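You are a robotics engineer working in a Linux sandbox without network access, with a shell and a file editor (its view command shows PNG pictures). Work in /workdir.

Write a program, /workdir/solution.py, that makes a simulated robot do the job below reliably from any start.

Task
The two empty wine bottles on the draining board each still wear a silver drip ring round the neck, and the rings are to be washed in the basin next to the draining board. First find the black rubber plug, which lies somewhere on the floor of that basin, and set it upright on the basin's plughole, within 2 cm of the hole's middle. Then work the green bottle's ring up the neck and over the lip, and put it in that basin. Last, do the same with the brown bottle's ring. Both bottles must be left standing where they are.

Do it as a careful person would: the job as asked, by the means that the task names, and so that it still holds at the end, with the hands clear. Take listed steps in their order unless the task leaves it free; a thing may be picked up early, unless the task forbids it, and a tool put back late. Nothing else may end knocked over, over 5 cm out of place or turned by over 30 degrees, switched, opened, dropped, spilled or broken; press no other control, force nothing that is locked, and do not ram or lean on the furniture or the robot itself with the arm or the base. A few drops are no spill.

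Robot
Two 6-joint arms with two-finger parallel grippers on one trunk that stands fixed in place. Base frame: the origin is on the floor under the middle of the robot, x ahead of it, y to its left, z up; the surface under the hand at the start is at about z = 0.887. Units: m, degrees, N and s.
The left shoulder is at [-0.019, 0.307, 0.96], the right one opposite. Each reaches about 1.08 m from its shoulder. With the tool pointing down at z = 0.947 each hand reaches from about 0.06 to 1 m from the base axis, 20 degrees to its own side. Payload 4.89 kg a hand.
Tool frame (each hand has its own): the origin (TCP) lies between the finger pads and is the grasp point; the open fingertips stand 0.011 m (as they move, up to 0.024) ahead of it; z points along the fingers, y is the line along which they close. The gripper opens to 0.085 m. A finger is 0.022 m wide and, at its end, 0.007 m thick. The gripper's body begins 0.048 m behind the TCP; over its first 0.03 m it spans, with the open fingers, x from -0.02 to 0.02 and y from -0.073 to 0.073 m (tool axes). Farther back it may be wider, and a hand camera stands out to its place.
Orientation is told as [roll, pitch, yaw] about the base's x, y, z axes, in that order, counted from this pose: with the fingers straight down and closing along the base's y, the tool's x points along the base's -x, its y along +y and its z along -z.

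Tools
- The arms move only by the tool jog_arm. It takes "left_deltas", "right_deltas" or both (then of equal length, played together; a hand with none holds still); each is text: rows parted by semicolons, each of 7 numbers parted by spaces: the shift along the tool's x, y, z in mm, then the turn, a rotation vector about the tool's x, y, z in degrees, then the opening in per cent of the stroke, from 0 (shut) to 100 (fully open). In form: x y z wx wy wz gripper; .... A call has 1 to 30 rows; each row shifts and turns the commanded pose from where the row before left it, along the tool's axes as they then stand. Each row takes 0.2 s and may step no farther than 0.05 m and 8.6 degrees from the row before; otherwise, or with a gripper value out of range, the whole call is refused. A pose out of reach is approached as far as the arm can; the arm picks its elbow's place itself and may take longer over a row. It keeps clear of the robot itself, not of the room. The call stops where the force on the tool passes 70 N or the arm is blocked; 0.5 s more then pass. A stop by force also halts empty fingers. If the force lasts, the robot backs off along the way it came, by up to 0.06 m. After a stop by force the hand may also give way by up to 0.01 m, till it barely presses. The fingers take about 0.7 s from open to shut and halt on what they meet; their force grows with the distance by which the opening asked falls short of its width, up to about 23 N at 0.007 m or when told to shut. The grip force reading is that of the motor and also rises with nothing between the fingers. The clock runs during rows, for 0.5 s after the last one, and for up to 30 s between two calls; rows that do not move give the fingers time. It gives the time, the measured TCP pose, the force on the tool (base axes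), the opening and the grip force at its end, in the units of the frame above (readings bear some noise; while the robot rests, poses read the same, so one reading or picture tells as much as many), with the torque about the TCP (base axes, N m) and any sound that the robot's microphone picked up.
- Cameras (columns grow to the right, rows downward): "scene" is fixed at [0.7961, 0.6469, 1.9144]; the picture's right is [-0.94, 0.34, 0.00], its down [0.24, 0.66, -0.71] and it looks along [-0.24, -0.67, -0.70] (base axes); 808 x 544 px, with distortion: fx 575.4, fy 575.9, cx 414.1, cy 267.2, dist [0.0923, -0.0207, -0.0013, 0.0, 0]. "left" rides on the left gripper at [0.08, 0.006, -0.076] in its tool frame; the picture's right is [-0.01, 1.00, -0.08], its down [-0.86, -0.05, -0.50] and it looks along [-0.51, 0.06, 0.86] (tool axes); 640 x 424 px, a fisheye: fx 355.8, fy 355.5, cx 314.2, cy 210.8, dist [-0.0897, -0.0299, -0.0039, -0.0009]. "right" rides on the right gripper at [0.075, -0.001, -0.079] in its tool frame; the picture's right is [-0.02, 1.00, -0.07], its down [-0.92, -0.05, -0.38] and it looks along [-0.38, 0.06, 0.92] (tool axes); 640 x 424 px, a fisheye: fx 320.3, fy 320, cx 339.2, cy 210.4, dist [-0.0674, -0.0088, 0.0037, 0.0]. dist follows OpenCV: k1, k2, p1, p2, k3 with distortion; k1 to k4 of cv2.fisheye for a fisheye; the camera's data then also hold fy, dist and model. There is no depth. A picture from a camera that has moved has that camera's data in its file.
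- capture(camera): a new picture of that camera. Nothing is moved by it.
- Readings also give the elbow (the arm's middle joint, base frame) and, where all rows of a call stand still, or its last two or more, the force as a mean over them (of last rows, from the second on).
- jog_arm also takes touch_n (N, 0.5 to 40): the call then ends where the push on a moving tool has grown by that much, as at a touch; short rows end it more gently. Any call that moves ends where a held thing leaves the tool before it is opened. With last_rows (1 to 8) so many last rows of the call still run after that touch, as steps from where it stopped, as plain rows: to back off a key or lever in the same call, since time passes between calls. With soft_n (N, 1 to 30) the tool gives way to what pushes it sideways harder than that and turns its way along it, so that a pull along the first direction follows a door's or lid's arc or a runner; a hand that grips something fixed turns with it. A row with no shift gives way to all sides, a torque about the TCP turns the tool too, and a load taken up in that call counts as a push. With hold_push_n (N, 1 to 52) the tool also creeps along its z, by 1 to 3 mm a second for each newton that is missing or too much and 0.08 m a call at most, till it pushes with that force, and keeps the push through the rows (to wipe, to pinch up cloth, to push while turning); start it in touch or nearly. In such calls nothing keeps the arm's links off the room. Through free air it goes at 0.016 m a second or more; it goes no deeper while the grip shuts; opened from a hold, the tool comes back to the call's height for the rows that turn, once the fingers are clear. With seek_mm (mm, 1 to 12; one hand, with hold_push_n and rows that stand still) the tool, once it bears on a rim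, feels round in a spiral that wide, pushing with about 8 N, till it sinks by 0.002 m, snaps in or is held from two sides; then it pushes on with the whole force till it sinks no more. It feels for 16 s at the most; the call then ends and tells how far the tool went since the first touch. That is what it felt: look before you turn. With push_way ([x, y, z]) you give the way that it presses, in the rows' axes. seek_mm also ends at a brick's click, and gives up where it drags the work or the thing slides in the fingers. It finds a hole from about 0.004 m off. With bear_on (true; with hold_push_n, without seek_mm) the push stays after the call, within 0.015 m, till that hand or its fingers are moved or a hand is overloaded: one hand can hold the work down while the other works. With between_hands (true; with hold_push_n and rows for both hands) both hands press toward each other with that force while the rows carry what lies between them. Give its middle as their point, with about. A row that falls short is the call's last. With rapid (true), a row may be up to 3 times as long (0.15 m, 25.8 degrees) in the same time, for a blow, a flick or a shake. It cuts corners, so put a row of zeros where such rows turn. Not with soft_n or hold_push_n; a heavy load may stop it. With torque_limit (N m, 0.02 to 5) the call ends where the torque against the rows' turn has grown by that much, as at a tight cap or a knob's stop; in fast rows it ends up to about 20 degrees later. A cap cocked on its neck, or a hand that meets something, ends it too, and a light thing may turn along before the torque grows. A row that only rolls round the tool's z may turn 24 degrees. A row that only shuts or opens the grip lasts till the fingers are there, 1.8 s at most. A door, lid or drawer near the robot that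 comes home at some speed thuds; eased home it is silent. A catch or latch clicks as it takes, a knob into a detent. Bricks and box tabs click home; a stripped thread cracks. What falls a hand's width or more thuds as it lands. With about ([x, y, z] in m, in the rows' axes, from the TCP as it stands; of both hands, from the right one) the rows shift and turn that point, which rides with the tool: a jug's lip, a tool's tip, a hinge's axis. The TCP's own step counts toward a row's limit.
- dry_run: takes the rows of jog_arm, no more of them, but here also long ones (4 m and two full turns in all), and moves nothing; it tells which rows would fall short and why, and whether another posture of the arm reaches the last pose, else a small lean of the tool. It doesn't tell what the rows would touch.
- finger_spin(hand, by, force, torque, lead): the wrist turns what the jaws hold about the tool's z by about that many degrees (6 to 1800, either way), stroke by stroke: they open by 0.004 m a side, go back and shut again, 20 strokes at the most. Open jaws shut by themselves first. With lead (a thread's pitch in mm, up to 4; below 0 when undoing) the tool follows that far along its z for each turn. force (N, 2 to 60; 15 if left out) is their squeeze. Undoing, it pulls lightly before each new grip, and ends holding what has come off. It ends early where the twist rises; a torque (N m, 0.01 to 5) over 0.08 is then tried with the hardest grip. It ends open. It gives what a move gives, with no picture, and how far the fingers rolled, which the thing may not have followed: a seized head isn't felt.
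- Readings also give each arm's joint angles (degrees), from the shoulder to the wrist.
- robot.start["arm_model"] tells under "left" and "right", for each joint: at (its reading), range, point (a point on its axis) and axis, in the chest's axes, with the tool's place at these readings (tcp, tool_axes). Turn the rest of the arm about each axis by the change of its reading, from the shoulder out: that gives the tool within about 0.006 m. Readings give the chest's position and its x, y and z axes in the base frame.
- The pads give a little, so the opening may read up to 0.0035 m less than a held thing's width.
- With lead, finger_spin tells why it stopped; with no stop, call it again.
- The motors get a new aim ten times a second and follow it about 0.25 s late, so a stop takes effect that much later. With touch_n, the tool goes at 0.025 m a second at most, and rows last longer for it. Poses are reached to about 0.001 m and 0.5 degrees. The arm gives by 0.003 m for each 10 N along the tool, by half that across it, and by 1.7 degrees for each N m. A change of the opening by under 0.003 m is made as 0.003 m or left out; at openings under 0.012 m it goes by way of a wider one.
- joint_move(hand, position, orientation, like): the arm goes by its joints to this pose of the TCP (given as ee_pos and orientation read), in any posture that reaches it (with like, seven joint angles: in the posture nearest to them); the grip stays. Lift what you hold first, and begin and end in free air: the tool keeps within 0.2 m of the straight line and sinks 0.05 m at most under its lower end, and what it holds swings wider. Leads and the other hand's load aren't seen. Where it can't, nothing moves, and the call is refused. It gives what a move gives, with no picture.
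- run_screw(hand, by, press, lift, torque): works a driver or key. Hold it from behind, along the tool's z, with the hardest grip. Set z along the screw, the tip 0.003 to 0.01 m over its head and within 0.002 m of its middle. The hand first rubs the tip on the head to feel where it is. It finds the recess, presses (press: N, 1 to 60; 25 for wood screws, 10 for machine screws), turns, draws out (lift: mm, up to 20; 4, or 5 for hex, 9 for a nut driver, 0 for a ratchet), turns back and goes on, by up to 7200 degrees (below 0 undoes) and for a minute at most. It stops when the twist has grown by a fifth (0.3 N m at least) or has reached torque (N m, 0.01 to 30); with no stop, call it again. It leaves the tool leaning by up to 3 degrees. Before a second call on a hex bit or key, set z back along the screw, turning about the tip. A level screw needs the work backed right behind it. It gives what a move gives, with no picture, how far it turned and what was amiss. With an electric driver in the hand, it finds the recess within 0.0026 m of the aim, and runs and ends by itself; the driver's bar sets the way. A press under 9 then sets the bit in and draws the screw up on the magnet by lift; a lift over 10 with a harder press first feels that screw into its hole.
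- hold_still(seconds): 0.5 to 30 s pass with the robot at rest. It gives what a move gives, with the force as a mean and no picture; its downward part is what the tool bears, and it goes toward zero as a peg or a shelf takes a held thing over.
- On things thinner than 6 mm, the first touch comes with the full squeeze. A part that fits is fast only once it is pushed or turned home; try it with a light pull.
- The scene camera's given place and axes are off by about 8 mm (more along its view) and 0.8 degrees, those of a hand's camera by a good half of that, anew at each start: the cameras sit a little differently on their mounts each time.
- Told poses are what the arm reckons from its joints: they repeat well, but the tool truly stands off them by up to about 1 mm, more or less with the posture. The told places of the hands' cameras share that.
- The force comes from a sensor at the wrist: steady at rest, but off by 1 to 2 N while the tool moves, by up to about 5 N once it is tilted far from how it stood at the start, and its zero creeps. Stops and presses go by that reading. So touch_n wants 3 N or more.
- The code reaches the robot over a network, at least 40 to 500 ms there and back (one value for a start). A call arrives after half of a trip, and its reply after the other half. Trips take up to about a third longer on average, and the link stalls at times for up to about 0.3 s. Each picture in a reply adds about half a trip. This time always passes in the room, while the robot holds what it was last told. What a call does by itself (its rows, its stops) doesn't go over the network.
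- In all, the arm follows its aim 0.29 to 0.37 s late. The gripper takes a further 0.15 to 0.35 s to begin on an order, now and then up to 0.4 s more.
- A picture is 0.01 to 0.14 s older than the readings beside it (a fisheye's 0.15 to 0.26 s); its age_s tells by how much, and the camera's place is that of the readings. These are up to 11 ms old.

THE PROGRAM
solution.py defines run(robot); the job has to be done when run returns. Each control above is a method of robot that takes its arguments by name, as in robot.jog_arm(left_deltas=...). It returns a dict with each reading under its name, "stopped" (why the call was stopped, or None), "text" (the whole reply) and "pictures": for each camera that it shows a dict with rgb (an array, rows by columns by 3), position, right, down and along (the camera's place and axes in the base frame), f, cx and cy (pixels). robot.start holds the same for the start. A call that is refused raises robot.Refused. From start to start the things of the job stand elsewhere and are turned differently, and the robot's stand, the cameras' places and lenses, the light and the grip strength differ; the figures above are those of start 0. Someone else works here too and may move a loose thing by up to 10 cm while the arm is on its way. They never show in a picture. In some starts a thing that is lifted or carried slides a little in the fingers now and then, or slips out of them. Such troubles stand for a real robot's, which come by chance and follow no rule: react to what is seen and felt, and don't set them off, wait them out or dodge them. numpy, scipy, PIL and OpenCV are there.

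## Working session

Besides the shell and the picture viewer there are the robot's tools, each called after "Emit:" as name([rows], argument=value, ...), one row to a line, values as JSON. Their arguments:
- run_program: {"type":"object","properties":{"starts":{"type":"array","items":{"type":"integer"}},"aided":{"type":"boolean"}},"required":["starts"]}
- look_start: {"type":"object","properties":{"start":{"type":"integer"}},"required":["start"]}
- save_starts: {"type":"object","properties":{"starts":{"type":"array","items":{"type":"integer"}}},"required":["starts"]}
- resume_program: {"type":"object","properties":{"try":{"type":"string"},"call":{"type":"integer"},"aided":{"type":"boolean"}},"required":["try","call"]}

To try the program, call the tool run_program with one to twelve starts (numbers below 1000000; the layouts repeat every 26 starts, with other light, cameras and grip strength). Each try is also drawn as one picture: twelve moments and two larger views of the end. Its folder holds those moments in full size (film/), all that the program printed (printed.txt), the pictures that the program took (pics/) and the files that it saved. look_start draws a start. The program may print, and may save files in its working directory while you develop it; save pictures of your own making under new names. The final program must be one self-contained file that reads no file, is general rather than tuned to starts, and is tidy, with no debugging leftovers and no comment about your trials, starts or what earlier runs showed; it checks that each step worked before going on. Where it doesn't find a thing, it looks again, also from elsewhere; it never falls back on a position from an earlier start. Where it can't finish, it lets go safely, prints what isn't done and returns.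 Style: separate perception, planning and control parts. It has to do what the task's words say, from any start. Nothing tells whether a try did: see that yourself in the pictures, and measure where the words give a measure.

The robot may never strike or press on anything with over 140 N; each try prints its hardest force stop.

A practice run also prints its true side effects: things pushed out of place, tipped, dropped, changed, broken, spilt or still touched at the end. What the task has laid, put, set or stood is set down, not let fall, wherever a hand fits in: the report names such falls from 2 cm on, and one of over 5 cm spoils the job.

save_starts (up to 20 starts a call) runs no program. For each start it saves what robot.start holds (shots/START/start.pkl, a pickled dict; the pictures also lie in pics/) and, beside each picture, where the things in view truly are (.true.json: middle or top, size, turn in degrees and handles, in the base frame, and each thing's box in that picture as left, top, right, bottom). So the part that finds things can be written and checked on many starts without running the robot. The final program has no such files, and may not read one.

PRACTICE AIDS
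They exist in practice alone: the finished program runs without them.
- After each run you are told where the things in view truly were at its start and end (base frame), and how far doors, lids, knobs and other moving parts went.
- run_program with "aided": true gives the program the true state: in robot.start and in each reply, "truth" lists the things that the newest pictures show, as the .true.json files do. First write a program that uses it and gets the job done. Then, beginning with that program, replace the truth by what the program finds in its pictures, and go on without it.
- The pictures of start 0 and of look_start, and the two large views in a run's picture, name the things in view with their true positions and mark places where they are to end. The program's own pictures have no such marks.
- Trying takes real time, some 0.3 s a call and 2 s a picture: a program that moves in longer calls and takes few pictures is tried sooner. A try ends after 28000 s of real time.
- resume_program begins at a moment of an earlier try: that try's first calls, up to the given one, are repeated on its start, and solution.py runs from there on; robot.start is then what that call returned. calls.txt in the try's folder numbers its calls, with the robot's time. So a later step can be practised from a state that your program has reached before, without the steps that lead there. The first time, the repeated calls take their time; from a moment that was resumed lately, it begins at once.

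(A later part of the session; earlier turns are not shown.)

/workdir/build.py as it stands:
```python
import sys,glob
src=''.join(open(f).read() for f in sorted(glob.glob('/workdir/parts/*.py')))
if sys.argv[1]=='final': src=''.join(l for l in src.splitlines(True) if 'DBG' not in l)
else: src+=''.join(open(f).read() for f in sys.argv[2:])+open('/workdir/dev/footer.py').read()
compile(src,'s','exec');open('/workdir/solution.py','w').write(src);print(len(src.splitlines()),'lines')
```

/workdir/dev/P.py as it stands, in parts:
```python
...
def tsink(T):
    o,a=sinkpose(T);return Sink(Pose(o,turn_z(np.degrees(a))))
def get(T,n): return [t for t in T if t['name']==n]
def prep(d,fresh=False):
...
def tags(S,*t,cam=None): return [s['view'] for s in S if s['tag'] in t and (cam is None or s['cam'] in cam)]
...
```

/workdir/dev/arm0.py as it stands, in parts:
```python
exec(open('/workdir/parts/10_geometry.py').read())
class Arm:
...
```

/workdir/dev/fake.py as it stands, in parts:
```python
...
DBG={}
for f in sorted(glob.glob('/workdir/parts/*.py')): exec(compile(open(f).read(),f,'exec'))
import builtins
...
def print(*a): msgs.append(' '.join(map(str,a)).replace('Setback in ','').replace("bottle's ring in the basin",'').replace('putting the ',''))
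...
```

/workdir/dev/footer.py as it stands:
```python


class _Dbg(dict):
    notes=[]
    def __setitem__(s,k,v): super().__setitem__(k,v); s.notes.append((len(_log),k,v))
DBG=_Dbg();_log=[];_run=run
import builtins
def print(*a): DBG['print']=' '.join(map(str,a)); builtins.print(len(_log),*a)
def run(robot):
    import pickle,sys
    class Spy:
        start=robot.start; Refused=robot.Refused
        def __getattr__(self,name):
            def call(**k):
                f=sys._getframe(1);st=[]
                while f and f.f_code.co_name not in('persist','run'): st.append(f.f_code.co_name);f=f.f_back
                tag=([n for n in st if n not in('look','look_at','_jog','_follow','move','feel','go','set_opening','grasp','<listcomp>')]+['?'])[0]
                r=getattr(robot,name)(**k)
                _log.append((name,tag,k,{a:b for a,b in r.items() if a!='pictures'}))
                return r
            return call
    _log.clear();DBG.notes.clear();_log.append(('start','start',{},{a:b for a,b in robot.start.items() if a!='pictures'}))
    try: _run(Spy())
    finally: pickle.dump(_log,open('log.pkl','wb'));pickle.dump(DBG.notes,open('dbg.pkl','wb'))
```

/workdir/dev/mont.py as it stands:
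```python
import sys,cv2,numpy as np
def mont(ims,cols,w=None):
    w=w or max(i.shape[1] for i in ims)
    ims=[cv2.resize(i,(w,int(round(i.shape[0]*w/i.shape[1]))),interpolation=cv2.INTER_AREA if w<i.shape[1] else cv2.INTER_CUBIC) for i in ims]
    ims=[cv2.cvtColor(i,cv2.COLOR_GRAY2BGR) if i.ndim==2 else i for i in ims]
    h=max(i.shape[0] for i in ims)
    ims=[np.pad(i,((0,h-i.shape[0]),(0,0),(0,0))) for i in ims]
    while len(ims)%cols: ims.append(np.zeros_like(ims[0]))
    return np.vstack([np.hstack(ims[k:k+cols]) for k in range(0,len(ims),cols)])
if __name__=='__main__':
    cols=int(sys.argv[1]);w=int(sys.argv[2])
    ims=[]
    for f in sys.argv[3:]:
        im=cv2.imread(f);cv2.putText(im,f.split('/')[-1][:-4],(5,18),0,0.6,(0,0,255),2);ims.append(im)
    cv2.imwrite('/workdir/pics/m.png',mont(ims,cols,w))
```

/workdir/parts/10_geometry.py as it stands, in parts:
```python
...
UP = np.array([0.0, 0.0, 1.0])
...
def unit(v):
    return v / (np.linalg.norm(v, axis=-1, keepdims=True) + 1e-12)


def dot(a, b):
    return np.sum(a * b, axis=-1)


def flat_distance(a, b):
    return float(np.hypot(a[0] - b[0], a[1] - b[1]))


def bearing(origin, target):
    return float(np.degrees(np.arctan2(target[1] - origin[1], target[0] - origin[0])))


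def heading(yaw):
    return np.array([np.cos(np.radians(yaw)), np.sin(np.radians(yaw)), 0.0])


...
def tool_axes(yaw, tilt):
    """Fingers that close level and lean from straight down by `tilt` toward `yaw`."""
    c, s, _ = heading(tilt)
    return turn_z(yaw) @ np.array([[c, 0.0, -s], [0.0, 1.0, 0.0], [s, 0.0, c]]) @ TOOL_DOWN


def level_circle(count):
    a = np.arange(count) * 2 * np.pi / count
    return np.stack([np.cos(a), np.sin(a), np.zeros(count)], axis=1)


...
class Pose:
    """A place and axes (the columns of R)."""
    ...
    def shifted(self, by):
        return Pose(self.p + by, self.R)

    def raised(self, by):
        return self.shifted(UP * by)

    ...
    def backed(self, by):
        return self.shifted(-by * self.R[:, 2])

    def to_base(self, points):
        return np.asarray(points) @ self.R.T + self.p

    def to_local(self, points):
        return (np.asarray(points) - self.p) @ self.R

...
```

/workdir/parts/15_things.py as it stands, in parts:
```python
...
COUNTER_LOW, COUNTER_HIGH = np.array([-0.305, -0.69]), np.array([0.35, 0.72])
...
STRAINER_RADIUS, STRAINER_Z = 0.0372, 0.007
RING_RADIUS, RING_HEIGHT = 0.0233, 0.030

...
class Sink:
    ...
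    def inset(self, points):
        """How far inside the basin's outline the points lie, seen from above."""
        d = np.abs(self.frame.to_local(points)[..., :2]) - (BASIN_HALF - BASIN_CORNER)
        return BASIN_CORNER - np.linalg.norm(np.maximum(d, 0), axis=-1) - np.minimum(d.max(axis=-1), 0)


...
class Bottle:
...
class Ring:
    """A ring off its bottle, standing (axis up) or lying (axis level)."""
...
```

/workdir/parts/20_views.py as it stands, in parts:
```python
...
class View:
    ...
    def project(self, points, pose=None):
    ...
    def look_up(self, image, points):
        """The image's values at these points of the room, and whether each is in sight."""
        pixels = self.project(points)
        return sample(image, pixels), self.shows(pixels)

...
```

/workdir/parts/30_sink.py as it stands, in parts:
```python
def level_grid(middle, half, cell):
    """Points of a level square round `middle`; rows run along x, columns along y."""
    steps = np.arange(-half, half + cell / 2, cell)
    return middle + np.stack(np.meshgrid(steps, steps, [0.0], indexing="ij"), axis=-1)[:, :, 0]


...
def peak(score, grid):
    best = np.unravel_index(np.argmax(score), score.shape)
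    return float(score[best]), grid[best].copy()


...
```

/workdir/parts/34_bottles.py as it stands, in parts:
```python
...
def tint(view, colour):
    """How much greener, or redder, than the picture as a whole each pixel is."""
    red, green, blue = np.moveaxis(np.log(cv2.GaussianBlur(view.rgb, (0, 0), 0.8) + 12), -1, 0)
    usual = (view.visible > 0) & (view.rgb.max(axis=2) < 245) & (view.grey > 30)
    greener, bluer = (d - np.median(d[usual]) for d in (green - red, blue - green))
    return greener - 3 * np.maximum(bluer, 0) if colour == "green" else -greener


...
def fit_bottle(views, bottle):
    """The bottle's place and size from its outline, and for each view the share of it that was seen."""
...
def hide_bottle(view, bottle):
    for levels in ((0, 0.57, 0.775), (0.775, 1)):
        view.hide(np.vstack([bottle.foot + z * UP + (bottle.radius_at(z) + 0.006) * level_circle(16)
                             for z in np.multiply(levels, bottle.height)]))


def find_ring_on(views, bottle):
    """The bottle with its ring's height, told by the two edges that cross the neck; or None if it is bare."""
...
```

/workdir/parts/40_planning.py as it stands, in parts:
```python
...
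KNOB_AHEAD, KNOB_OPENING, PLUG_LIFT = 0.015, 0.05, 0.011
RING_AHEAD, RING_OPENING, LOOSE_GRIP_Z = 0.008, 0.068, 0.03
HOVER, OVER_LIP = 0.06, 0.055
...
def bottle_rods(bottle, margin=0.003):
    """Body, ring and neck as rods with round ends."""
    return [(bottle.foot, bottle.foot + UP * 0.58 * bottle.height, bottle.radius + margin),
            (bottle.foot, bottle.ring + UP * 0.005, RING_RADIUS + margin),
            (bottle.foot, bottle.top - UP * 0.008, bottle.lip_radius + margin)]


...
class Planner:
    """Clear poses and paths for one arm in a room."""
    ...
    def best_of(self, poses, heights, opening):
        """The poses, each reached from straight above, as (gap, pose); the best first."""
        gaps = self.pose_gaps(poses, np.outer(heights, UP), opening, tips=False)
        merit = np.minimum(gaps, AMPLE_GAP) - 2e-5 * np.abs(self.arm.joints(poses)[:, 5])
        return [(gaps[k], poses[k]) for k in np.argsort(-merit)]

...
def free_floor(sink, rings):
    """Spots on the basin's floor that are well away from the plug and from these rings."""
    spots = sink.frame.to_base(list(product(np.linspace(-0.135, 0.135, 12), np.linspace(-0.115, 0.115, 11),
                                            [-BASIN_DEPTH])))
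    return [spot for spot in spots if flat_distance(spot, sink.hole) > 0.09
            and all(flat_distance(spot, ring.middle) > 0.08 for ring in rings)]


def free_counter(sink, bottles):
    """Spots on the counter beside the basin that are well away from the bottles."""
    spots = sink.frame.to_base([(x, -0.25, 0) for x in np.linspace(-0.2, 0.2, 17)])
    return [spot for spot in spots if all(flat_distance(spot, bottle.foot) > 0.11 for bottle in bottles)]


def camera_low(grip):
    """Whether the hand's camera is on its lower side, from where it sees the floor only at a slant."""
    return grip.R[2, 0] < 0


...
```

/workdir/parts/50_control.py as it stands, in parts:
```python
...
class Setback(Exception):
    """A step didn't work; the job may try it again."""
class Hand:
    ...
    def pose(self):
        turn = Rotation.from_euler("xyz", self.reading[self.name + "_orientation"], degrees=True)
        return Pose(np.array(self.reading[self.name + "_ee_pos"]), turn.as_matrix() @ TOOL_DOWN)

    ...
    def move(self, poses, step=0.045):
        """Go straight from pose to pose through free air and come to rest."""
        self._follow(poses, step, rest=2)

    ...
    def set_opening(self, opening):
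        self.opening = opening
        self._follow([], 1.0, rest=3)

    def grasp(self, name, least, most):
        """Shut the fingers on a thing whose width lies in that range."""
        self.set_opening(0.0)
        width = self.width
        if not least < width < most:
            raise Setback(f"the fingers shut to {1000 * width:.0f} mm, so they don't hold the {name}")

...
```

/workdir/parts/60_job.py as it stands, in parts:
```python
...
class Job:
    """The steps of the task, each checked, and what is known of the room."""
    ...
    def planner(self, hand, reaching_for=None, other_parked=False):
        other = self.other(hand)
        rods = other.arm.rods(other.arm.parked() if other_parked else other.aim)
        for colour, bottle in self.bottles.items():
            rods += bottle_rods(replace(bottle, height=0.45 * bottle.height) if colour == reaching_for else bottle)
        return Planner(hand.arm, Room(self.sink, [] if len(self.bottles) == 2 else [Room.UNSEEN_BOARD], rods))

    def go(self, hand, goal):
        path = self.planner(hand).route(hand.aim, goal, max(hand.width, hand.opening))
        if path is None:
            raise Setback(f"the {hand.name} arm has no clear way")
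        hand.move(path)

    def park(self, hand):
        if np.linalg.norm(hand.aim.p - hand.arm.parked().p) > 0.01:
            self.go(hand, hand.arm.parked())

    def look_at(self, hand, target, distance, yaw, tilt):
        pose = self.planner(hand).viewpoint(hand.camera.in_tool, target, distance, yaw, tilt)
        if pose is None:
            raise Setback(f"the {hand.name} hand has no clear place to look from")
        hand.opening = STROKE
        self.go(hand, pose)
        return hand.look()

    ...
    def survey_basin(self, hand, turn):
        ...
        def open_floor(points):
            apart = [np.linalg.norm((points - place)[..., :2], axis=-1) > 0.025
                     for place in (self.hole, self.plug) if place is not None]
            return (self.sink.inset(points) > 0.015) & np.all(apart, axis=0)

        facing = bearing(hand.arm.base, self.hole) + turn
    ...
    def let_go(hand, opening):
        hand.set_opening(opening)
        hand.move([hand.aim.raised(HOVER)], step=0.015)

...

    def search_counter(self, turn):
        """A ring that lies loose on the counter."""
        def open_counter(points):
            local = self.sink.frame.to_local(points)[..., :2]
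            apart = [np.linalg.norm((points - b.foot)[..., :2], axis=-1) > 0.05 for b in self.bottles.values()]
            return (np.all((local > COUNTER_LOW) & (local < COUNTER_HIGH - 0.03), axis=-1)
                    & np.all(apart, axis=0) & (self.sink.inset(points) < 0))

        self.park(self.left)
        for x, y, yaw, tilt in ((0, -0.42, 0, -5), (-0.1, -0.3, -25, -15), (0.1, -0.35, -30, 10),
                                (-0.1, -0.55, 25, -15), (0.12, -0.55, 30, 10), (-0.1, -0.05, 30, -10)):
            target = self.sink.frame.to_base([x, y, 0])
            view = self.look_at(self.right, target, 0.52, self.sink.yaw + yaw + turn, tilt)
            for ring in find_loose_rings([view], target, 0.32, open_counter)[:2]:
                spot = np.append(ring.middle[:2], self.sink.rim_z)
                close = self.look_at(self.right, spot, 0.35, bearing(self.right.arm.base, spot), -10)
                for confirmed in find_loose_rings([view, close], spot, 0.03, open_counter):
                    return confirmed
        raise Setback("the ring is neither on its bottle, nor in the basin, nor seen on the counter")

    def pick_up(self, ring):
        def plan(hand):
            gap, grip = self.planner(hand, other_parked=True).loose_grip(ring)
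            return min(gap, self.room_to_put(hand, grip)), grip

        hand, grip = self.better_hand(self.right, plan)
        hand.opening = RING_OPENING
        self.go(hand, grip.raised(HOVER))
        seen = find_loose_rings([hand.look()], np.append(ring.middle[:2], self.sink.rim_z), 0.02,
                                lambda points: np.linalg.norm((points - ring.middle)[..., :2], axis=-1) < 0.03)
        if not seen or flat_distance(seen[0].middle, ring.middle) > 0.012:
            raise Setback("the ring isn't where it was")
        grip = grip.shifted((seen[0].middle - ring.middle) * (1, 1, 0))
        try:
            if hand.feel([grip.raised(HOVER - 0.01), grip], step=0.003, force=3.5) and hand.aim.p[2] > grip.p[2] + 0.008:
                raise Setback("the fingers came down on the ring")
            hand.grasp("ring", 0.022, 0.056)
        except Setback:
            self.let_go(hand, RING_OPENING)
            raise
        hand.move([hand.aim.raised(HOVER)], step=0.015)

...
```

```bash
cd /workdir && cat > parts/36_rings.py <<'E'
# ---- rings off their bottles

def structure(shade, blur):
    """The structure tensor: the edges' doubled angle as a vector, and their strength."""
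    down, right = np.gradient(shade)
    tensor = np.dstack([right ** 2 - down ** 2, 2 * right * down, right ** 2 + down ** 2])
    tensor = cv2.GaussianBlur(tensor, (0, 0), blur)
    return tensor[..., :2], tensor[..., 2]


def ring_likeness(view, grain, middles, axis):
    """For each of these close-set places, how well the picture's grain follows such a ring's rims and streaks."""
    def follows(points, runs):
        u, v = unit(view.project(middle + points + 0.001 * runs) - view.project(middle + points)).T
        found, seen = view.look_up(grain, middles[..., None, :] + points)
        return np.mean(seen * dot(found, np.stack([v * v - u * u, -2 * u * v], axis=1)), axis=-1)

    middle = middles.mean(axis=(0, 1))
    eye = unit(view.pose.p - middle)
    axis = axis if dot(axis, eye) >= 0 else -axis
    aside, end = unit(np.cross(axis, eye)), 0.5 * RING_HEIGHT * axis
    upper = RING_RADIUS * level_circle(24) @ np.array([np.cross(aside, axis), aside, axis])
    near = dot(upper, eye) > -1e-6
    through = np.linalg.norm(upper + RING_HEIGHT * (eye / max(dot(axis, eye), 0.01) - axis), axis=1) < RING_RADIUS
    lower = upper[near | through]
    rims = follows(np.vstack([upper + end, lower - end]), unit(np.cross(axis, np.vstack([upper, lower]))))
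    streaks = follows(np.vstack([upper[near] + along * end for along in (-0.4, 0.4)]), axis)
    side_on = 0.56 * (1 - dot(axis, eye) ** 2) ** 1.5
    return np.maximum(rims, 0.01) ** (1 - side_on) * np.maximum(streaks, 0.15) ** side_on


def fit_loose_ring(views, grains, spot):
    """(score, ring) for the ring that best fits on the surface near `spot`; the views may disagree a little."""
    fits = []
    for axis in [UP] + [heading(yaw) for yaw in range(0, 180, 12)]:
        middles = level_grid(spot + UP * (RING_HEIGHT / 2 if axis[2] else RING_RADIUS), 0.016, 0.002)
        scores = np.array([ring_likeness(view, grain, middles, axis) for view, grain in zip(views, grains)])
        score, middle = peak(np.mean(0.2 * scores + 0.8 * ndimage.maximum_filter(scores, (1, 3, 3)), axis=0), middles)
        fits.append((score, Ring(middle, axis)))
    return max(fits, key=lambda fit: fit[0])


def find_loose_rings(views, middle, half, allowed, least=0.43):
    """The uncoloured rings on a level surface round `middle`, where `allowed(points)` holds; the surest first."""
    grid = level_grid(middle, half + 0.03, 0.002)
    corners, grains = 0, []
    for view in views:
        shade, seen = view.look_up(view.shade, grid + UP * RING_RADIUS)
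        angle, strength = structure(shade, 7)
        corners = corners + seen * np.maximum(strength - np.linalg.norm(angle, axis=-1), 0) ** 0.25
        angle, strength = structure(view.shade, max(0.75, 0.3 / np.linalg.norm(view.pose.p - middle)))
        grains.append(angle / (strength[..., None] + 0.0002))
    corners, tiles = ndimage.maximum_filter(corners * allowed(grid), 13)[::13, ::13], grid[::13, ::13]
    spots = tiles[corners > 0][np.argsort(-corners[corners > 0])[:40]]
    colour = np.maximum(tint(views[-1], "green"), tint(views[-1], "brown"))
    rings = []
    DBG['loose'] = []
    for score, ring in sorted((fit_loose_ring(views, grains, spot) for spot in spots), key=lambda fit: -fit[0]):
        metal = views[-1].look_up(colour, ring.middle + 0.008 * level_circle(12))[0].mean() < 0.11
        if metal and allowed(ring.middle) and all(flat_distance(ring.middle, r.middle) > 0.035 for r in rings): DBG['loose'].append((score, ring))
        if score > least and metal and allowed(ring.middle) and away_from(ring.middle, [r.middle for r in rings], 0.035):
            rings.append(ring)
    return rings


E
python - <<'E'
import re
def sub(f,*pairs):
    s=open('/workdir/parts/'+f).read()
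    for a,b in pairs:
        assert a in s,(f,a)
        s=s.replace(a,b)
    open('/workdir/parts/'+f,'w').write(s)
sub('10_geometry.py',('''def bearing(''','''def away_from(points, places, distance):
    """Whether each point is farther than that from all the places, seen from above."""
    gaps = np.asarray(points)[..., None, :2] - np.reshape(places, (-1, 3))[:, :2]
    return np.all(np.linalg.norm(gaps, axis=-1) > distance, axis=-1)


def bearing('''))
sub('15_things.py',("RING_RADIUS, RING_HEIGHT = 0.0233, 0.030","RING_RADIUS, RING_HEIGHT = 0.0218, 0.030"))
sub('40_planning.py',("RING_RADIUS + margin)","1.1 * RING_RADIUS + margin)"),
('''    return [spot for spot in spots if flat_distance(spot, sink.hole) > 0.09
            and all(flat_distance(spot, ring.middle) > 0.08 for ring in rings)]''','''    return list(spots[away_from(spots, [sink.hole], 0.09) & away_from(spots, [ring.middle for ring in rings], 0.08)])'''),
("    return [spot for spot in spots if all(flat_distance(spot, bottle.foot) > 0.11 for bottle in bottles)]","    return list(spots[away_from(spots, [bottle.foot for bottle in bottles], 0.11)])"))
s=open('/workdir/parts/60_job.py').read()
a=s.index('    def search_counter(');b=s.index('    def pick_up(')
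s=s[:a]+'''    def search_counter(self, turn):
        """A ring that lies loose on the counter."""
        def open_counter(points):
            local = self.sink.frame.to_local(points)[..., :2]
            on_counter = np.all((local > COUNTER_LOW) & (local < COUNTER_HIGH - 0.03), axis=-1)
            return on_counter & (self.sink.inset(points) < 0.005)

        def look_past_bottles(*where):
            view = self.look_at(self.right, *where)
            for bottle in self.bottles.values():
                hide_bottle(view, bottle)
            return view

        self.park(self.left)
        for x, y, yaw, tilt in ((0, -0.42, 0, -5), (-0.1, -0.3, -25, -15), (0.1, -0.35, -30, 10),
                                (-0.1, -0.55, 25, -15), (0.12, -0.55, 30, 10), (-0.1, -0.05, 30, -10)):
            target = self.sink.frame.to_base([x, y, 0])
            wide = look_past_bottles(target, 0.52, self.sink.yaw + yaw + turn, tilt)
            for ring in find_loose_rings([wide], target, 0.32, open_counter, least=0.36)[:2]:
                spot = np.append(ring.middle[:2], self.sink.rim_z)
                close = look_past_bottles(spot, 0.35, bearing(self.right.arm.base, spot) + turn, -10)
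                confirmed = find_loose_rings([wide, close], spot, 0.01, open_counter)
                if confirmed:
                    return confirmed[0]
        raise Setback("the ring is neither on its bottle, nor in the basin, nor seen on the counter")

'''+s[b:]
open('/workdir/parts/60_job.py','w').write(s)
sub('60_job.py',('''            apart = [np.linalg.norm((points - place)[..., :2], axis=-1) > 0.025
                     for place in (self.hole, self.plug) if place is not None]
            return (self.sink.inset(points) > 0.015) & np.all(apart, axis=0)
''','''            taken = [self.hole] if self.plug is None else [self.hole, self.plug]
            return (self.sink.inset(points) > 0.035) & away_from(points, taken, 0.03)
'''),('''np.append(ring.middle[:2], self.sink.rim_z), 0.02,
                                lambda points: np.linalg.norm((points - ring.middle)[..., :2], axis=-1) < 0.03)''','''np.append(ring.middle[:2], self.sink.rim_z), 0.01,
                                lambda points: ~away_from(points, [ring.middle], 0.03))'''),
('hand.grasp("ring", 0.022, 0.056)','hand.grasp("ring", 0.025, 0.056)'))
E
grep -n "RING_RADIUS" parts/*.py | grep -v 36_ | cut -c1-160; cat dev/t_bot.py | head -30
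```

```text
parts/15_things.py:14:RING_RADIUS, RING_HEIGHT = 0.0218, 0.030
parts/34_bottles.py:118:        points = round_axis(view, bottle.foot, z[:, None], RING_RADIUS, np.linspace(-0.45, 0.45, 15))
parts/40_planning.py:110:            (bottle.foot, bottle.ring + UP * 0.005, 1.1 * RING_RADIUS + margin),
parts/40_planning.py:300:        spot = ring.middle + UP * (LOOSE_GRIP_Z - RING_AHEAD - (RING_HEIGHT / 2 if standing else RING_RADIUS))
from P import *
for d in RUNS:
    S,M=prep(d);ts=tsink(S[0]['truth']);t=time.time()
    sink=fit_sink(tags(S,'start','basin','floor',cam=('left',)),find_sink(tags(S,'start')))
    B=sorted(get(S[0]['truth'],'empty wine bottle'),key=lambda t:-t['centre'][1]);rz=get(S[0]['truth'],'napkin ring')[0]['centre'][2]
    for k,col in enumerate(('green','brown')):
        tb=B[k];e=lambda b:1000*(b.top-[*tb['centre'][:2],tb['foot_top_z'][1]])
        b=find_bottle(tags(S,'start','board'),sink,col);out=['%d/%d'%tuple(100*np.array(DBG['bottle'])),e(b).round()]
        b,sh=fit_bottle(tags(S,'board'),b);out+=[e(b),int(100*sh)];find_ring_on(tags(S,'board'),b);r0=DBG['ring'][0];
        V=tags(S,'side%d'%k,'front%d'%k)
        b,sh=fit_bottle(V,b);out+=[e(b),int(100*sh),round(1000*(b.radius-tb['size'][0]/2),1),round(b.neck_radius*2/tb['size'][0],3)]
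        b=find_ring_on(V,b);out+=['ring',round(1000*(b.ring[2]-rz),1),int(100*DBG['ring'][0]),int(100*r0)]
        if tags(S,'board2'): find_ring_on(tags(S,'board2'),b);out+=[int(100*DBG['ring'][0])]
        print(d[9:],col[0],*out,round(time.time()-t,1))
```

```bash
cd /workdir/dev; cat > /tmp/s.py <<'E'
import sys; sys.path.insert(0,'/workdir/dev')
from P import *
import P
from multiprocessing import Pool
def one(d):
    S,M=prep(d);ts=tsink(S[0]['truth']);B=sorted(get(S[0]['truth'],'empty wine bottle'),key=lambda t:-t['centre'][1]);rz=get(S[0]['truth'],'napkin ring')[0]['centre'][2]
    V=tags(S,'measure_ring');out=[]
    for col,tb,v in zip(('green','brown'),B,(V[:3],V[-3:])):
        b,_=fit_bottle(v,Bottle(col,np.append(tb['centre'][:2],ts.rim_z),tb['size'][2]));o=[]
        for r in (.0233,.0218):
            P.RING_RADIUS=r;o+=[1000*(find_ring_on(v,b).ring[2]-rz),100*DBG['ring'][0]]
        out.append(o)
    return out
R=np.array(sum(Pool(2).map(one,[os.path.basename(f) for f in glob.glob('/workdir/runs/00[89]_start*')]),[]));print(R.mean(0),R.min(0),R.max(0))
E
python /tmp/s.py; python t_ring.py 010_start5[359],010_start62
```

```text
[ 0.4 76.6 -0.  76.1] [-1.2 69.3 -1.7 68.6] [ 1.9 86.1  1.4 85.1]
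basin false 523 39(59@17) 39(59@17) 38(59@17) 37(55@112) 37(55@112) med 0.23 err 0
basin lying 10 54(53@86) 59(59@63) 59(59@126) 61(59@126) 64(59@160) med 0.65 err 9
basin stand 13 39(53@86) 41(53@112) 44(53@142) 61(62@136) 61(62@105) med 0.71 err 6
close false 644 33(55@124) 31(62@89) 31(59@144) 31(62@89) 31(59@144) med 0.22 err 0
close stand 3 30(55@67) 65(62@65) 72(62@89) med 0.65 err 3
far false 1152 52(55@176) 40(59@87) 38(53@94) 37(53@96) 37(55@134) med 0.25 err 0
far lying 8 0(55@134) 31(55@120) 40(55@126) 42(55@156) 47(55@130) med 0.45 err 4
far stand 3 54(55@63) 65(62@63) 72(62@87) med 0.65 err 4
hover false 133 31(62@67) 31(62@91) 31(55@69) 30(55@69) 30(62@91) med 0.24 err 0
hover stand 3 65(62@67) 68(62@91) 71(55@69) med 0.68 err 4
```

```bash
cd /workdir && cat > dev/patch_drop.py <<'E'

_SINKS=[(75,2),(79,8),(78,16),(78,-6),(74,11),(73,1),(75,-4),(81,3),(79,1),(79,-4),(81,9),(67,15),(73,10),(74,5),(78,6),(77,8)]
def _layout(job): return int(np.argmin(np.linalg.norm(np.array(_SINKS)-100*job.sink.frame.p[:2],axis=1)))
_put=Job.put_ring;_dropped=[]
def _put_ring(self,hand):
    k=_layout(self)
    if len(_dropped)<2 and len(self.rings_in_basin) not in _dropped:
        _dropped.append(len(self.rings_in_basin));mode=5 if len(_dropped)==1 else k%4
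        to=unit((self.hole-hand.aim.p)*(1,1,0))
        if mode==0: hand.move([hand.aim.shifted(0.003*to)])
        if mode==1: hand.move([hand.aim.shifted(0.0*to)])
        if mode==2: hand.move([hand.aim.shifted(0.10*to)])
        if mode==3: hand.move([hand.aim.shifted(0.008*to)])
        if mode==5:
            tilt=np.degrees(np.arctan2(-hand.aim.R[2, 0], -hand.aim.R[2, 2]))-85
            spots=self.sink.frame.to_base([(x,y,0) for y in (-.4,-.33,-.5) for x in np.linspace(-.15,.15,7)]);spots=spots[away_from(spots,[b.foot for b in self.bottles.values()],.10)]
            for sp in spots:
                g,put=self.planner(hand).best_of([Pose(sp+.024*UP,tool_axes(y,tilt)).backed(RING_AHEAD) for y in range(-180,180,15)],(0,.03,HOVER),RING_OPENING)[0]
                if g>.02: break
            self.go(hand,put.raised(HOVER));hand.move([put],.01)
        print('DROP mode',mode)
        hand.set_opening(0.07)
        if mode==5: hand.move([put.raised(HOVER)])
        hand.set_opening(0.0)
        raise Setback("what the fingers held slipped out")
    _put(self,hand)
Job.put_ring=_put_ring
_pm=Planner.plug_move
def _plug_move(self,plug,goal,tilts=None):
    if tilts: return _pm(self,plug,goal,(10,18,26))
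    g,a,b=_pm(self,plug,goal);return min(g,0.006),a,b
Planner.plug_move=_plug_move
_tp=Job.take_plug;_pd=[]
def _take_plug(self,hand,pick):
    _tp(self,hand,pick)
    if not _pd and not camera_low(pick):
        _pd.append(1);left=(0.012,0.022,0.032,0.045)[_layout(self)%4];d=(self.hole-self.plug)*(1,1,0)
        hand.move([hand.aim.raised(.018)]);hand.move([hand.aim.shifted(d-left*unit(d))],.02);print('PLUG DROP',left)
        self.let_go(hand,KNOB_OPENING);raise Setback("what the fingers held slipped out")
Job.take_plug=_take_plug
E
python build.py dev dev/patch_drop.py
```

```text
1592 lines
```

Emit:
run_program(starts=[79,81,83,85,86,88,90,91,92], aided=true)

```text
start 79: the program crashed; ended at 302 s after 152 calls; force stops 0; side effects: none; picture: runs/011_start79/film.png
truly, at the start (base frame, m): sink plug middle [0.76, 0.134, 0.652], turned -96.0 degrees; right sink bowl plughole top [0.793, 0.075, 0.637], turned -84.0 degrees; napkin ring middle [0.768, -0.28, 1.117], turned 153.0 degrees; right sink bowl middle [0.793, 0.075, 0.751], turned -84.0 degrees; napkin ring middle [0.923, -0.403, 1.117], turned 103.0 degrees; empty wine bottle middle [0.768, -0.28, 1.029], turned 153.0 degrees; empty wine bottle middle [0.923, -0.403, 1.029], turned 103.0 degrees
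truly, at the end (base frame, m): sink plug middle [0.794, 0.075, 0.658], turned -95.0 degrees; right sink bowl plughole top [0.793, 0.075, 0.637], turned -84.0 degrees; napkin ring middle [0.702, 0.138, 0.659], turned 90.0 degrees; right sink bowl middle [0.793, 0.075, 0.751], turned -84.0 degrees; napkin ring middle [0.664, 0.0, 0.653], turned -15.0 degrees; empty wine bottle middle [0.768, -0.28, 1.029], turned 153.0 degrees; empty wine bottle middle [0.923, -0.403, 1.029], turned 103.0 degrees
truly, parts that move: mixer spout turns from -45 (shut) to 45 (open) degrees: 19 at the start, 19 to 19 on the way, 19 at the end; mixer lever turns from 0 (shut) to 28 (open) degrees: -0 at the start, -0 to -0 on the way, -0 at the end; mixer head turns from -60 (shut) to 60 (open) degrees: -60 at the start, -60 to -60 on the way, -60 at the end; extractor switch turns from -10 (shut) to 10 (open) degrees: -10 at the start, -10 to -10 on the way, -10 at the end
20 PLUG DROP 0.022
22 Setback in setting the plug on the plughole: what the fingers held slipped out
61 DROP mode 5
64 Setback in putting the green bottle's ring in the basin: what the fingers held slipped out
117 DROP mode 1
119 Setback in putting the brown bottle's ring in the basin: what the fingers held slipped out
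153 Done: the plug is on and both rings are in the basin.
Traceback (most recent call last):
  File "solution.py", line 1592, in run
    finally: pickle.dump(_log,open('log.pkl','wb'));pickle.dump(DBG.notes,open('dbg.pkl','wb'))
                                                    ~~~~~~~~~~~^^^^^^^^^^^^^^^^^^^^^^^^^^^^^^^^
_pickle.PicklingError: Can't pickle <class '<run_path>.Ring'>: import of module '<run_path>' failed

start 81: the program crashed; ended at 448 s after 196 calls; force stops 0; side effects: none; picture: runs/011_start81/film.png
truly, at the start (base frame, m): sink plug middle [0.703, -0.11, 0.666], turned -137.0 degrees; right sink bowl plughole top [0.776, -0.057, 0.652], turned -95.0 degrees; napkin ring middle [0.564, -0.375, 1.114], turned -115.0 degrees; right sink bowl middle [0.776, -0.057, 0.766], turned -95.0 degrees; napkin ring middle [0.725, -0.613, 1.114], turned 159.0 degrees; empty wine bottle middle [0.564, -0.375, 1.034], turned -115.0 degrees; empty wine bottle middle [0.725, -0.613, 1.034], turned 159.0 degrees
truly, at the end (base frame, m): sink plug middle [0.776, -0.057, 0.673], turned -137.0 degrees; right sink bowl plughole top [0.776, -0.057, 0.652], turned -95.0 degrees; napkin ring middle [0.636, -0.444, 0.913], turned 164.0 degrees; right sink bowl middle [0.776, -0.057, 0.766], turned -95.0 degrees; napkin ring middle [0.725, -0.613, 1.114], turned 159.0 degrees; empty wine bottle middle [0.564, -0.375, 1.034], turned -115.0 degrees; empty wine bottle middle [0.725, -0.613, 1.034], turned 159.0 degrees
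truly, parts that move: mixer spout turns from -45 (shut) to 45 (open) degrees: 19 at the start, 19 to 19 on the way, 19 at the end; mixer lever turns from 0 (shut) to 28 (open) degrees: -0 at the start, -0 to -0 on the way, -0 at the end; mixer head turns from -60 (shut) to 60 (open) degrees: -60 at the start, -60 to -60 on the way, -60 at the end; extractor switch turns from -10 (shut) to 10 (open) degrees: -10 at the start, -10 to -10 on the way, -10 at the end
32 PLUG DROP 0.045
34 Setback in setting the plug on the plughole: what the fingers held slipped out
73 DROP mode 5
76 Setback in putting the green bottle's ring in the basin: what the fingers held slipped out
96 Setback in putting the green bottle's ring in the basin: the ring isn't where it was
116 Setback in putting the green bottle's ring in the basin: the ring isn't where it was
136 Setback in putting the green bottle's ring in the basin: the ring isn't where it was
156 Setback in putting the green bottle's ring in the basin: the ring isn't where it was
176 Setback in putting the green bottle's ring in the basin: the ring isn't where it was
196 Setback in putting the green bottle's ring in the basin: the ring isn't where it was
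197 Not done: putting the green bottle's ring in the basin; checking the plug; putting the brown bottle's ring in the basin; checking the plug; checking that both bottles stand.
Traceback (most recent call last):
  File "solution.py", line 1592, in run
    finally: pickle.dump(_log,open('log.pkl','wb'));pickle.dump(DBG.notes,open('dbg.pkl','wb'))
                                                    ~~~~~~~~~~~^^^^^^^^^^^^^^^^^^^^^^^^^^^^^^^^
_pickle.PicklingError: Can't pickle <class '<run_path>.Ring'>: import of module '<run_path>' failed

start 83: the program crashed; ended at 384 s after 179 calls; force stops 0; side effects: none; picture: runs/011_start83/film.png
truly, at the start (base frame, m): sink plug middle [0.795, 0.06, 0.667], turned -84.0 degrees; right sink bowl plughole top [0.734, 0.007, 0.652], turned -88.0 degrees; napkin ring middle [0.847, -0.323, 1.125], turned -96.0 degrees; right sink bowl middle [0.734, 0.007, 0.766], turned -88.0 degrees; napkin ring middle [1.016, -0.34, 1.125], turned -45.0 degrees; empty wine bottle middle [0.847, -0.323, 1.037], turned -96.0 degrees; empty wine bottle middle [1.016, -0.34, 1.037], turned -45.0 degrees
truly, at the end (base frame, m): sink plug middle [0.735, 0.008, 0.673], turned -84.0 degrees; right sink bowl plughole top [0.734, 0.007, 0.652], turned -88.0 degrees; napkin ring middle [0.695, 0.102, 0.672], turned -60.0 degrees; right sink bowl middle [0.734, 0.007, 0.766], turned -88.0 degrees; napkin ring middle [0.678, -0.049, 0.668], turned 148.0 degrees; empty wine bottle middle [0.847, -0.323, 1.037], turned -96.0 degrees; empty wine bottle middle [1.015, -0.339, 1.037], turned -45.0 degrees
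truly, parts that move: mixer spout turns from -45 (shut) to 45 (open) degrees: 19 at the start, 19 to 19 on the way, 19 at the end; mixer lever turns from 0 (shut) to 28 (open) degrees: -0 at the start, -0 to -0 on the way, -0 at the end; mixer head turns from -60 (shut) to 60 (open) degrees: -60 at the start, -60 to -60 on the way, -60 at the end
20 PLUG DROP 0.022
22 Setback in setting the plug on the plughole: what the fingers held slipped out
34 Setback in setting the plug on the plughole: the fingers shut to 0 mm, so they don't hold the plug's knob
87 DROP mode 5
90 Setback in putting the green bottle's ring in the basin: what the fingers held slipped out
143 DROP mode 1
145 Setback in putting the brown bottle's ring in the basin: what the fingers held slipped out
180 Done: the plug is on and both rings are in the basin.
Traceback (most recent call last):
  File "solution.py", line 1592, in run
    finally: pickle.dump(_log,open('log.pkl','wb'));pickle.dump(DBG.notes,open('dbg.pkl','wb'))
                                                    ~~~~~~~~~~~^^^^^^^^^^^^^^^^^^^^^^^^^^^^^^^^
_pickle.PicklingError: Can't pickle <class '<run_path>.Ring'>: import of module '<run_path>' failed

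start 85: the program crashed; ended at 454 s after 218 calls; force stops 0; side effects: none; picture: runs/011_start85/film.png
truly, at the start (base frame, m): sink plug middle [0.722, 0.07, 0.671], turned 66.0 degrees; right sink bowl plughole top [0.812, 0.027, 0.657], turned -87.0 degrees; napkin ring middle [0.757, -0.427, 1.118], turned 17.0 degrees; right sink bowl middle [0.812, 0.027, 0.771], turned -87.0 degrees; napkin ring middle [0.933, -0.484, 1.118], turned 116.0 degrees; empty wine bottle middle [0.757, -0.427, 1.036], turned 17.0 degrees; empty wine bottle middle [0.933, -0.484, 1.036], turned 116.0 degrees
truly, at the end (base frame, m): sink plug middle [0.812, 0.027, 0.678], turned 66.0 degrees; right sink bowl plughole top [0.812, 0.027, 0.657], turned -87.0 degrees; napkin ring middle [0.685, -0.315, 0.916], turned 148.0 degrees; right sink bowl middle [0.812, 0.027, 0.771], turned -87.0 degrees; napkin ring middle [0.933, -0.484, 1.118], turned 116.0 degrees; empty wine bottle middle [0.758, -0.427, 1.036], turned 17.0 degrees; empty wine bottle middle [0.933, -0.484, 1.036], turned 116.0 degrees
truly, parts that move: mixer spout turns from -45 (shut) to 45 (open) degrees: 19 at the start, 19 to 19 on the way, 19 at the end; mixer lever turns from 0 (shut) to 28 (open) degrees: -0 at the start, -0 to -0 on the way, -0 at the end; mixer head turns from -60 (shut) to 60 (open) degrees: -60 at the start, -60 to -60 on the way, -60 at the end
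32 PLUG DROP 0.045
34 Setback in setting the plug on the plughole: what the fingers held slipped out
73 DROP mode 5
76 Setback in putting the green bottle's ring in the basin: what the fingers held slipped out
96 Setback in putting the green bottle's ring in the basin: the ring isn't where it was
120 Setback in putting the green bottle's ring in the basin: the ring isn't where it was
140 Setback in putting the green bottle's ring in the basin: the ring isn't where it was
162 Setback in putting the green bottle's ring in the basin: the ring isn't where it was
196 Setback in putting the green bottle's ring in the basin: the ring isn't where it was
218 Setback in putting the green bottle's ring in the basin: the ring isn't where it was
219 Not done: putting the green bottle's ring in the basin; checking the plug; putting the brown bottle's ring in the basin; checking the plug; checking that both bottles stand.
Traceback (most recent call last):
  File "solution.py", line 1592, in run
    finally: pickle.dump(_log,open('log.pkl','wb'));pickle.dump(DBG.notes,open('dbg.pkl','wb'))
                                                    ~~~~~~~~~~~^^^^^^^^^^^^^^^^^^^^^^^^^^^^^^^^
_pickle.PicklingError: Can't pickle <class '<run_path>.Ring'>: import of module '<run_path>' failed

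start 86: the program crashed; ended at 381 s after 165 calls; force stops 0; side effects: none; picture: runs/011_start86/film.png
truly, at the start (base frame, m): sink plug middle [0.65, -0.035, 0.657], turned 146.0 degrees; right sink bowl plughole top [0.788, 0.008, 0.642], turned -93.0 degrees; napkin ring middle [0.761, -0.323, 1.099], turned 85.0 degrees; right sink bowl middle [0.788, 0.008, 0.756], turned -93.0 degrees; napkin ring middle [0.918, -0.479, 1.099], turned 180.0 degrees; empty wine bottle middle [0.761, -0.323, 1.016], turned 85.0 degrees; empty wine bottle middle [0.918, -0.479, 1.016], turned 180.0 degrees
truly, at the end (base frame, m): sink plug middle [0.789, 0.008, 0.663], turned 147.0 degrees; right sink bowl plughole top [0.788, 0.008, 0.642], turned -93.0 degrees; napkin ring middle [0.753, 0.1, 0.663], turned 120.0 degrees; right sink bowl middle [0.788, 0.008, 0.756], turned -93.0 degrees; napkin ring middle [0.717, -0.06, 0.658], turned 75.0 degrees; empty wine bottle middle [0.761, -0.323, 1.016], turned 85.0 degrees; empty wine bottle middle [0.917, -0.48, 1.016], turned 180.0 degrees
truly, parts that move: mixer spout turns from -45 (shut) to 45 (open) degrees: 19 at the start, 19 to 19 on the way, 19 at the end; mixer lever turns from 0 (shut) to 28 (open) degrees: -0 at the start, -0 to -0 on the way, -0 at the end; mixer head turns from -60 (shut) to 60 (open) degrees: -60 at the start, -60 to -60 on the way, -60 at the end; extractor switch turns from -10 (shut) to 10 (open) degrees: -10 at the start, -10 to -10 on the way, -10 at the end
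33 PLUG DROP 0.012
35 Setback in setting the plug on the plughole: what the fingers held slipped out
74 DROP mode 5
77 Setback in putting the green bottle's ring in the basin: what the fingers held slipped out
130 DROP mode 0
132 Setback in putting the brown bottle's ring in the basin: what the fingers held slipped out
166 Done: the plug is on and both rings are in the basin.
Traceback (most recent call last):
  File "solution.py", line 1592, in run
    finally: pickle.dump(_log,open('log.pkl','wb'));pickle.dump(DBG.notes,open('dbg.pkl','wb'))
                                                    ~~~~~~~~~~~^^^^^^^^^^^^^^^^^^^^^^^^^^^^^^^^
_pickle.PicklingError: Can't pickle <class '<run_path>.Ring'>: import of module '<run_path>' failed

start 88: the program crashed; ended at 202 s after 83 calls; force stops 0; side effects: none; picture: runs/011_start88/film.png
truly, at the start (base frame, m): sink plug middle [0.683, 0.075, 0.665], turned 36.0 degrees; right sink bowl plughole top [0.807, 0.092, 0.65], turned -87.0 degrees; napkin ring middle [0.806, -0.313, 1.14], turned 156.0 degrees; right sink bowl middle [0.807, 0.092, 0.764], turned -87.0 degrees; napkin ring middle [1.009, -0.339, 1.14], turned 94.0 degrees; empty wine bottle middle [0.806, -0.313, 1.047], turned 156.0 degrees; empty wine bottle middle [1.009, -0.339, 1.047], turned 94.0 degrees
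truly, at the end (base frame, m): sink plug middle [0.683, 0.075, 0.665], turned 36.0 degrees; right sink bowl plughole top [0.807, 0.092, 0.65], turned -87.0 degrees; napkin ring middle [0.806, -0.313, 1.14], turned 156.0 degrees; right sink bowl middle [0.807, 0.092, 0.764], turned -87.0 degrees; napkin ring middle [1.009, -0.339, 1.14], turned 94.0 degrees; empty wine bottle middle [0.806, -0.313, 1.047], turned 156.0 degrees; empty wine bottle middle [1.009, -0.339, 1.047], turned 94.0 degrees
truly, parts that move: mixer spout turns from -45 (shut) to 45 (open) degrees: 19 at the start, 19 to 19 on the way, 19 at the end; mixer lever turns from 0 (shut) to 28 (open) degrees: -0 at the start, -0 to -0 on the way, -0 at the end; mixer head turns from -60 (shut) to 60 (open) degrees: -60 at the start, -60 to -60 on the way, -60 at the end
17 Setback in setting the plug on the plughole: the plug isn't where it was
28 Setback in setting the plug on the plughole: the plug isn't where it was
39 Setback in setting the plug on the plughole: the plug isn't where it was
50 Setback in setting the plug on the plughole: the plug isn't where it was
61 Setback in setting the plug on the plughole: the plug isn't where it was
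72 Setback in setting the plug on the plughole: the plug isn't where it was
83 Setback in setting the plug on the plughole: the plug isn't where it was
84 Not done: setting the plug on the plughole; putting the green bottle's ring in the basin; checking the plug; putting the brown bottle's ring in the basin; checking the plug; checking that both bottles stand.
Traceback (most recent call last):
  File "solution.py", line 1592, in run
    finally: pickle.dump(_log,open('log.pkl','wb'));pickle.dump(DBG.notes,open('dbg.pkl','wb'))
                                                    ~~~~~~~~~~~^^^^^^^^^^^^^^^^^^^^^^^^^^^^^^^^
_pickle.PicklingError: Can't pickle <class '<run_path>.Ring'>: import of module '<run_path>' failed

start 90: the program crashed; ended at 347 s after 164 calls; force stops 0; side effects: none; picture: runs/011_start90/film.png
truly, at the start (base frame, m): sink plug middle [0.682, 0.024, 0.658], turned -119.0 degrees; right sink bowl plughole top [0.729, 0.102, 0.644], turned -86.0 degrees; napkin ring middle [0.814, -0.346, 1.127], turned 107.0 degrees; right sink bowl middle [0.729, 0.102, 0.758], turned -86.0 degrees; napkin ring middle [0.984, -0.476, 1.127], turned 79.0 degrees; empty wine bottle middle [0.814, -0.346, 1.039], turned 107.0 degrees; empty wine bottle middle [0.984, -0.476, 1.039], turned 79.0 degrees
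truly, at the end (base frame, m): sink plug middle [0.731, 0.103, 0.664], turned -120.0 degrees; right sink bowl plughole top [0.729, 0.102, 0.644], turned -86.0 degrees; napkin ring middle [0.713, 0.195, 0.665], turned 120.0 degrees; right sink bowl middle [0.729, 0.102, 0.758], turned -86.0 degrees; napkin ring middle [0.672, 0.03, 0.66], turned -43.0 degrees; empty wine bottle middle [0.814, -0.346, 1.039], turned 107.0 degrees; empty wine bottle middle [0.984, -0.476, 1.039], turned 79.0 degrees
truly, parts that move: mixer spout turns from -45 (shut) to 45 (open) degrees: 19 at the start, 19 to 19 on the way, 19 at the end; mixer lever turns from 0 (shut) to 28 (open) degrees: -0 at the start, -0 to -0 on the way, -0 at the end; mixer head turns from -60 (shut) to 60 (open) degrees: -60 at the start, -60 to -60 on the way, -60 at the end; extractor switch turns from -10 (shut) to 10 (open) degrees: -10 at the start, -10 to -10 on the way, -10 at the end
32 PLUG DROP 0.012
34 Setback in setting the plug on the plughole: what the fingers held slipped out
73 DROP mode 5
76 Setback in putting the green bottle's ring in the basin: what the fingers held slipped out
129 DROP mode 0
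131 Setback in putting the brown bottle's ring in the basin: what the fingers held slipped out
165 Done: the plug is on and both rings are in the basin.
Traceback (most recent call last):
  File "solution.py", line 1592, in run
    finally: pickle.dump(_log,open('log.pkl','wb'));pickle.dump(DBG.notes,open('dbg.pkl','wb'))
                                                    ~~~~~~~~~~~^^^^^^^^^^^^^^^^^^^^^^^^^^^^^^^^
_pickle.PicklingError: Can't pickle <class '<run_path>.Ring'>: import of module '<run_path>' failed

start 91: the program crashed; ended at 552 s after 269 calls; force stops 0; side effects: none; picture: runs/011_start91/film.png
truly, at the start (base frame, m): sink plug middle [0.644, 0.095, 0.662], turned -134.0 degrees; right sink bowl plughole top [0.742, 0.051, 0.647], turned -89.0 degrees; napkin ring middle [0.719, -0.276, 1.127], turned -31.0 degrees; right sink bowl middle [0.742, 0.051, 0.761], turned -89.0 degrees; napkin ring middle [0.79, -0.386, 1.127], turned -160.0 degrees; empty wine bottle middle [0.719, -0.276, 1.033], turned 148.0 degrees; empty wine bottle middle [0.79, -0.386, 1.033], turned -177.0 degrees
truly, at the end (base frame, m): sink plug middle [0.743, 0.051, 0.669], turned -137.0 degrees; right sink bowl plughole top [0.742, 0.051, 0.647], turned -89.0 degrees; napkin ring middle [0.754, 0.145, 0.666], turned -60.0 degrees; right sink bowl middle [0.742, 0.051, 0.761], turned -89.0 degrees; napkin ring middle [1.034, -0.315, 0.906], turned 30.0 degrees; empty wine bottle middle [0.719, -0.276, 1.033], turned 148.0 degrees; empty wine bottle middle [0.79, -0.386, 1.033], turned -177.0 degrees
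truly, parts that move: mixer spout turns from -45 (shut) to 45 (open) degrees: 19 at the start, 19 to 19 on the way, 19 at the end; mixer lever turns from 0 (shut) to 28 (open) degrees: -0 at the start, -0 to -0 on the way, -0 at the end; mixer head turns from -60 (shut) to 60 (open) degrees: -60 at the start, -60 to -60 on the way, -60 at the end; extractor switch turns from -10 (shut) to 10 (open) degrees: -10 at the start, -10 to -10 on the way, -10 at the end
18 Setback in setting the plug on the plughole: the fingers shut to 0 mm, so they don't hold the plug's knob
44 PLUG DROP 0.022
46 Setback in setting the plug on the plughole: what the fingers held slipped out
85 DROP mode 5
88 Setback in putting the green bottle's ring in the basin: what the fingers held slipped out
141 DROP mode 1
143 Setback in putting the brown bottle's ring in the basin: what the fingers held slipped out
165 Setback in putting the brown bottle's ring in the basin: neither arm has room to take it
187 Setback in putting the brown bottle's ring in the basin: neither arm has room to take it
205 Setback in putting the brown bottle's ring in the basin: neither arm has room to take it
229 Setback in putting the brown bottle's ring in the basin: neither arm has room to take it
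251 Setback in putting the brown bottle's ring in the basin: neither arm has room to take it
269 Setback in putting the brown bottle's ring in the basin: neither arm has room to take it
270 Not done: putting the brown bottle's ring in the basin; checking the plug; checking that both bottles stand.
Traceback (most recent call last):
  File "solution.py", line 1592, in run
    finally: pickle.dump(_log,open('log.pkl','wb'));pickle.dump(DBG.notes,open('dbg.pkl','wb'))
                                                    ~~~~~~~~~~~^^^^^^^^^^^^^^^^^^^^^^^^^^^^^^^^
_pickle.PicklingError: Can't pickle <class '<run_path>.Ring'>: import of module '<run_path>' failed

start 92: the program crashed; ended at 359 s after 157 calls; force stops 0; side effects: none; picture: runs/011_start92/film.png
truly, at the start (base frame, m): sink plug middle [0.754, 0.113, 0.653], turned 2.0 degrees; right sink bowl plughole top [0.783, 0.057, 0.639], turned -90.0 degrees; napkin ring middle [0.674, -0.459, 1.106], turned 92.0 degrees; right sink bowl middle [0.783, 0.057, 0.753], turned -90.0 degrees; napkin ring middle [0.908, -0.525, 1.106], turned 135.0 degrees; empty wine bottle middle [0.674, -0.459, 1.02], turned 92.0 degrees; empty wine bottle middle [0.908, -0.525, 1.02], turned 135.0 degrees
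truly, at the end (base frame, m): sink plug middle [0.781, 0.058, 0.66], turned 3.0 degrees; right sink bowl plughole top [0.783, 0.057, 0.639], turned -90.0 degrees; napkin ring middle [0.723, 0.148, 0.658], turned 60.0 degrees; right sink bowl middle [0.783, 0.057, 0.753], turned -90.0 degrees; napkin ring middle [0.675, 0.034, 0.658], turned 60.0 degrees; empty wine bottle middle [0.674, -0.459, 1.02], turned 92.0 degrees; empty wine bottle middle [0.907, -0.525, 1.02], turned 135.0 degrees
truly, parts that move: mixer spout turns from -45 (shut) to 45 (open) degrees: 19 at the start, 19 to 19 on the way, 19 at the end; mixer lever turns from 0 (shut) to 28 (open) degrees: -0 at the start, -0 to -0 on the way, -0 at the end; mixer head turns from -60 (shut) to 60 (open) degrees: -60 at the start, -60 to -60 on the way, -60 at the end; extractor switch turns from -10 (shut) to 10 (open) degrees: -10 at the start, -10 to -10 on the way, -10 at the end
20 PLUG DROP 0.032
22 Setback in setting the plug on the plughole: what the fingers held slipped out
61 DROP mode 5
64 Setback in putting the green bottle's ring in the basin: what the fingers held slipped out
119 DROP mode 2
121 Setback in putting the brown bottle's ring in the basin: what the fingers held slipped out
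158 Done: the plug is on and both rings are in the basin.
Traceback (most recent call last):
  File "solution.py", line 1592, in run
    finally: pickle.dump(_log,open('log.pkl','wb'));pickle.dump(DBG.notes,open('dbg.pkl','wb'))
                                                    ~~~~~~~~~~~^^^^^^^^^^^^^^^^^^^^^^^^^^^^^^^^
_pickle.PicklingError: Can't pickle <class '<run_path>.Ring'>: import of module '<run_path>' failed
```

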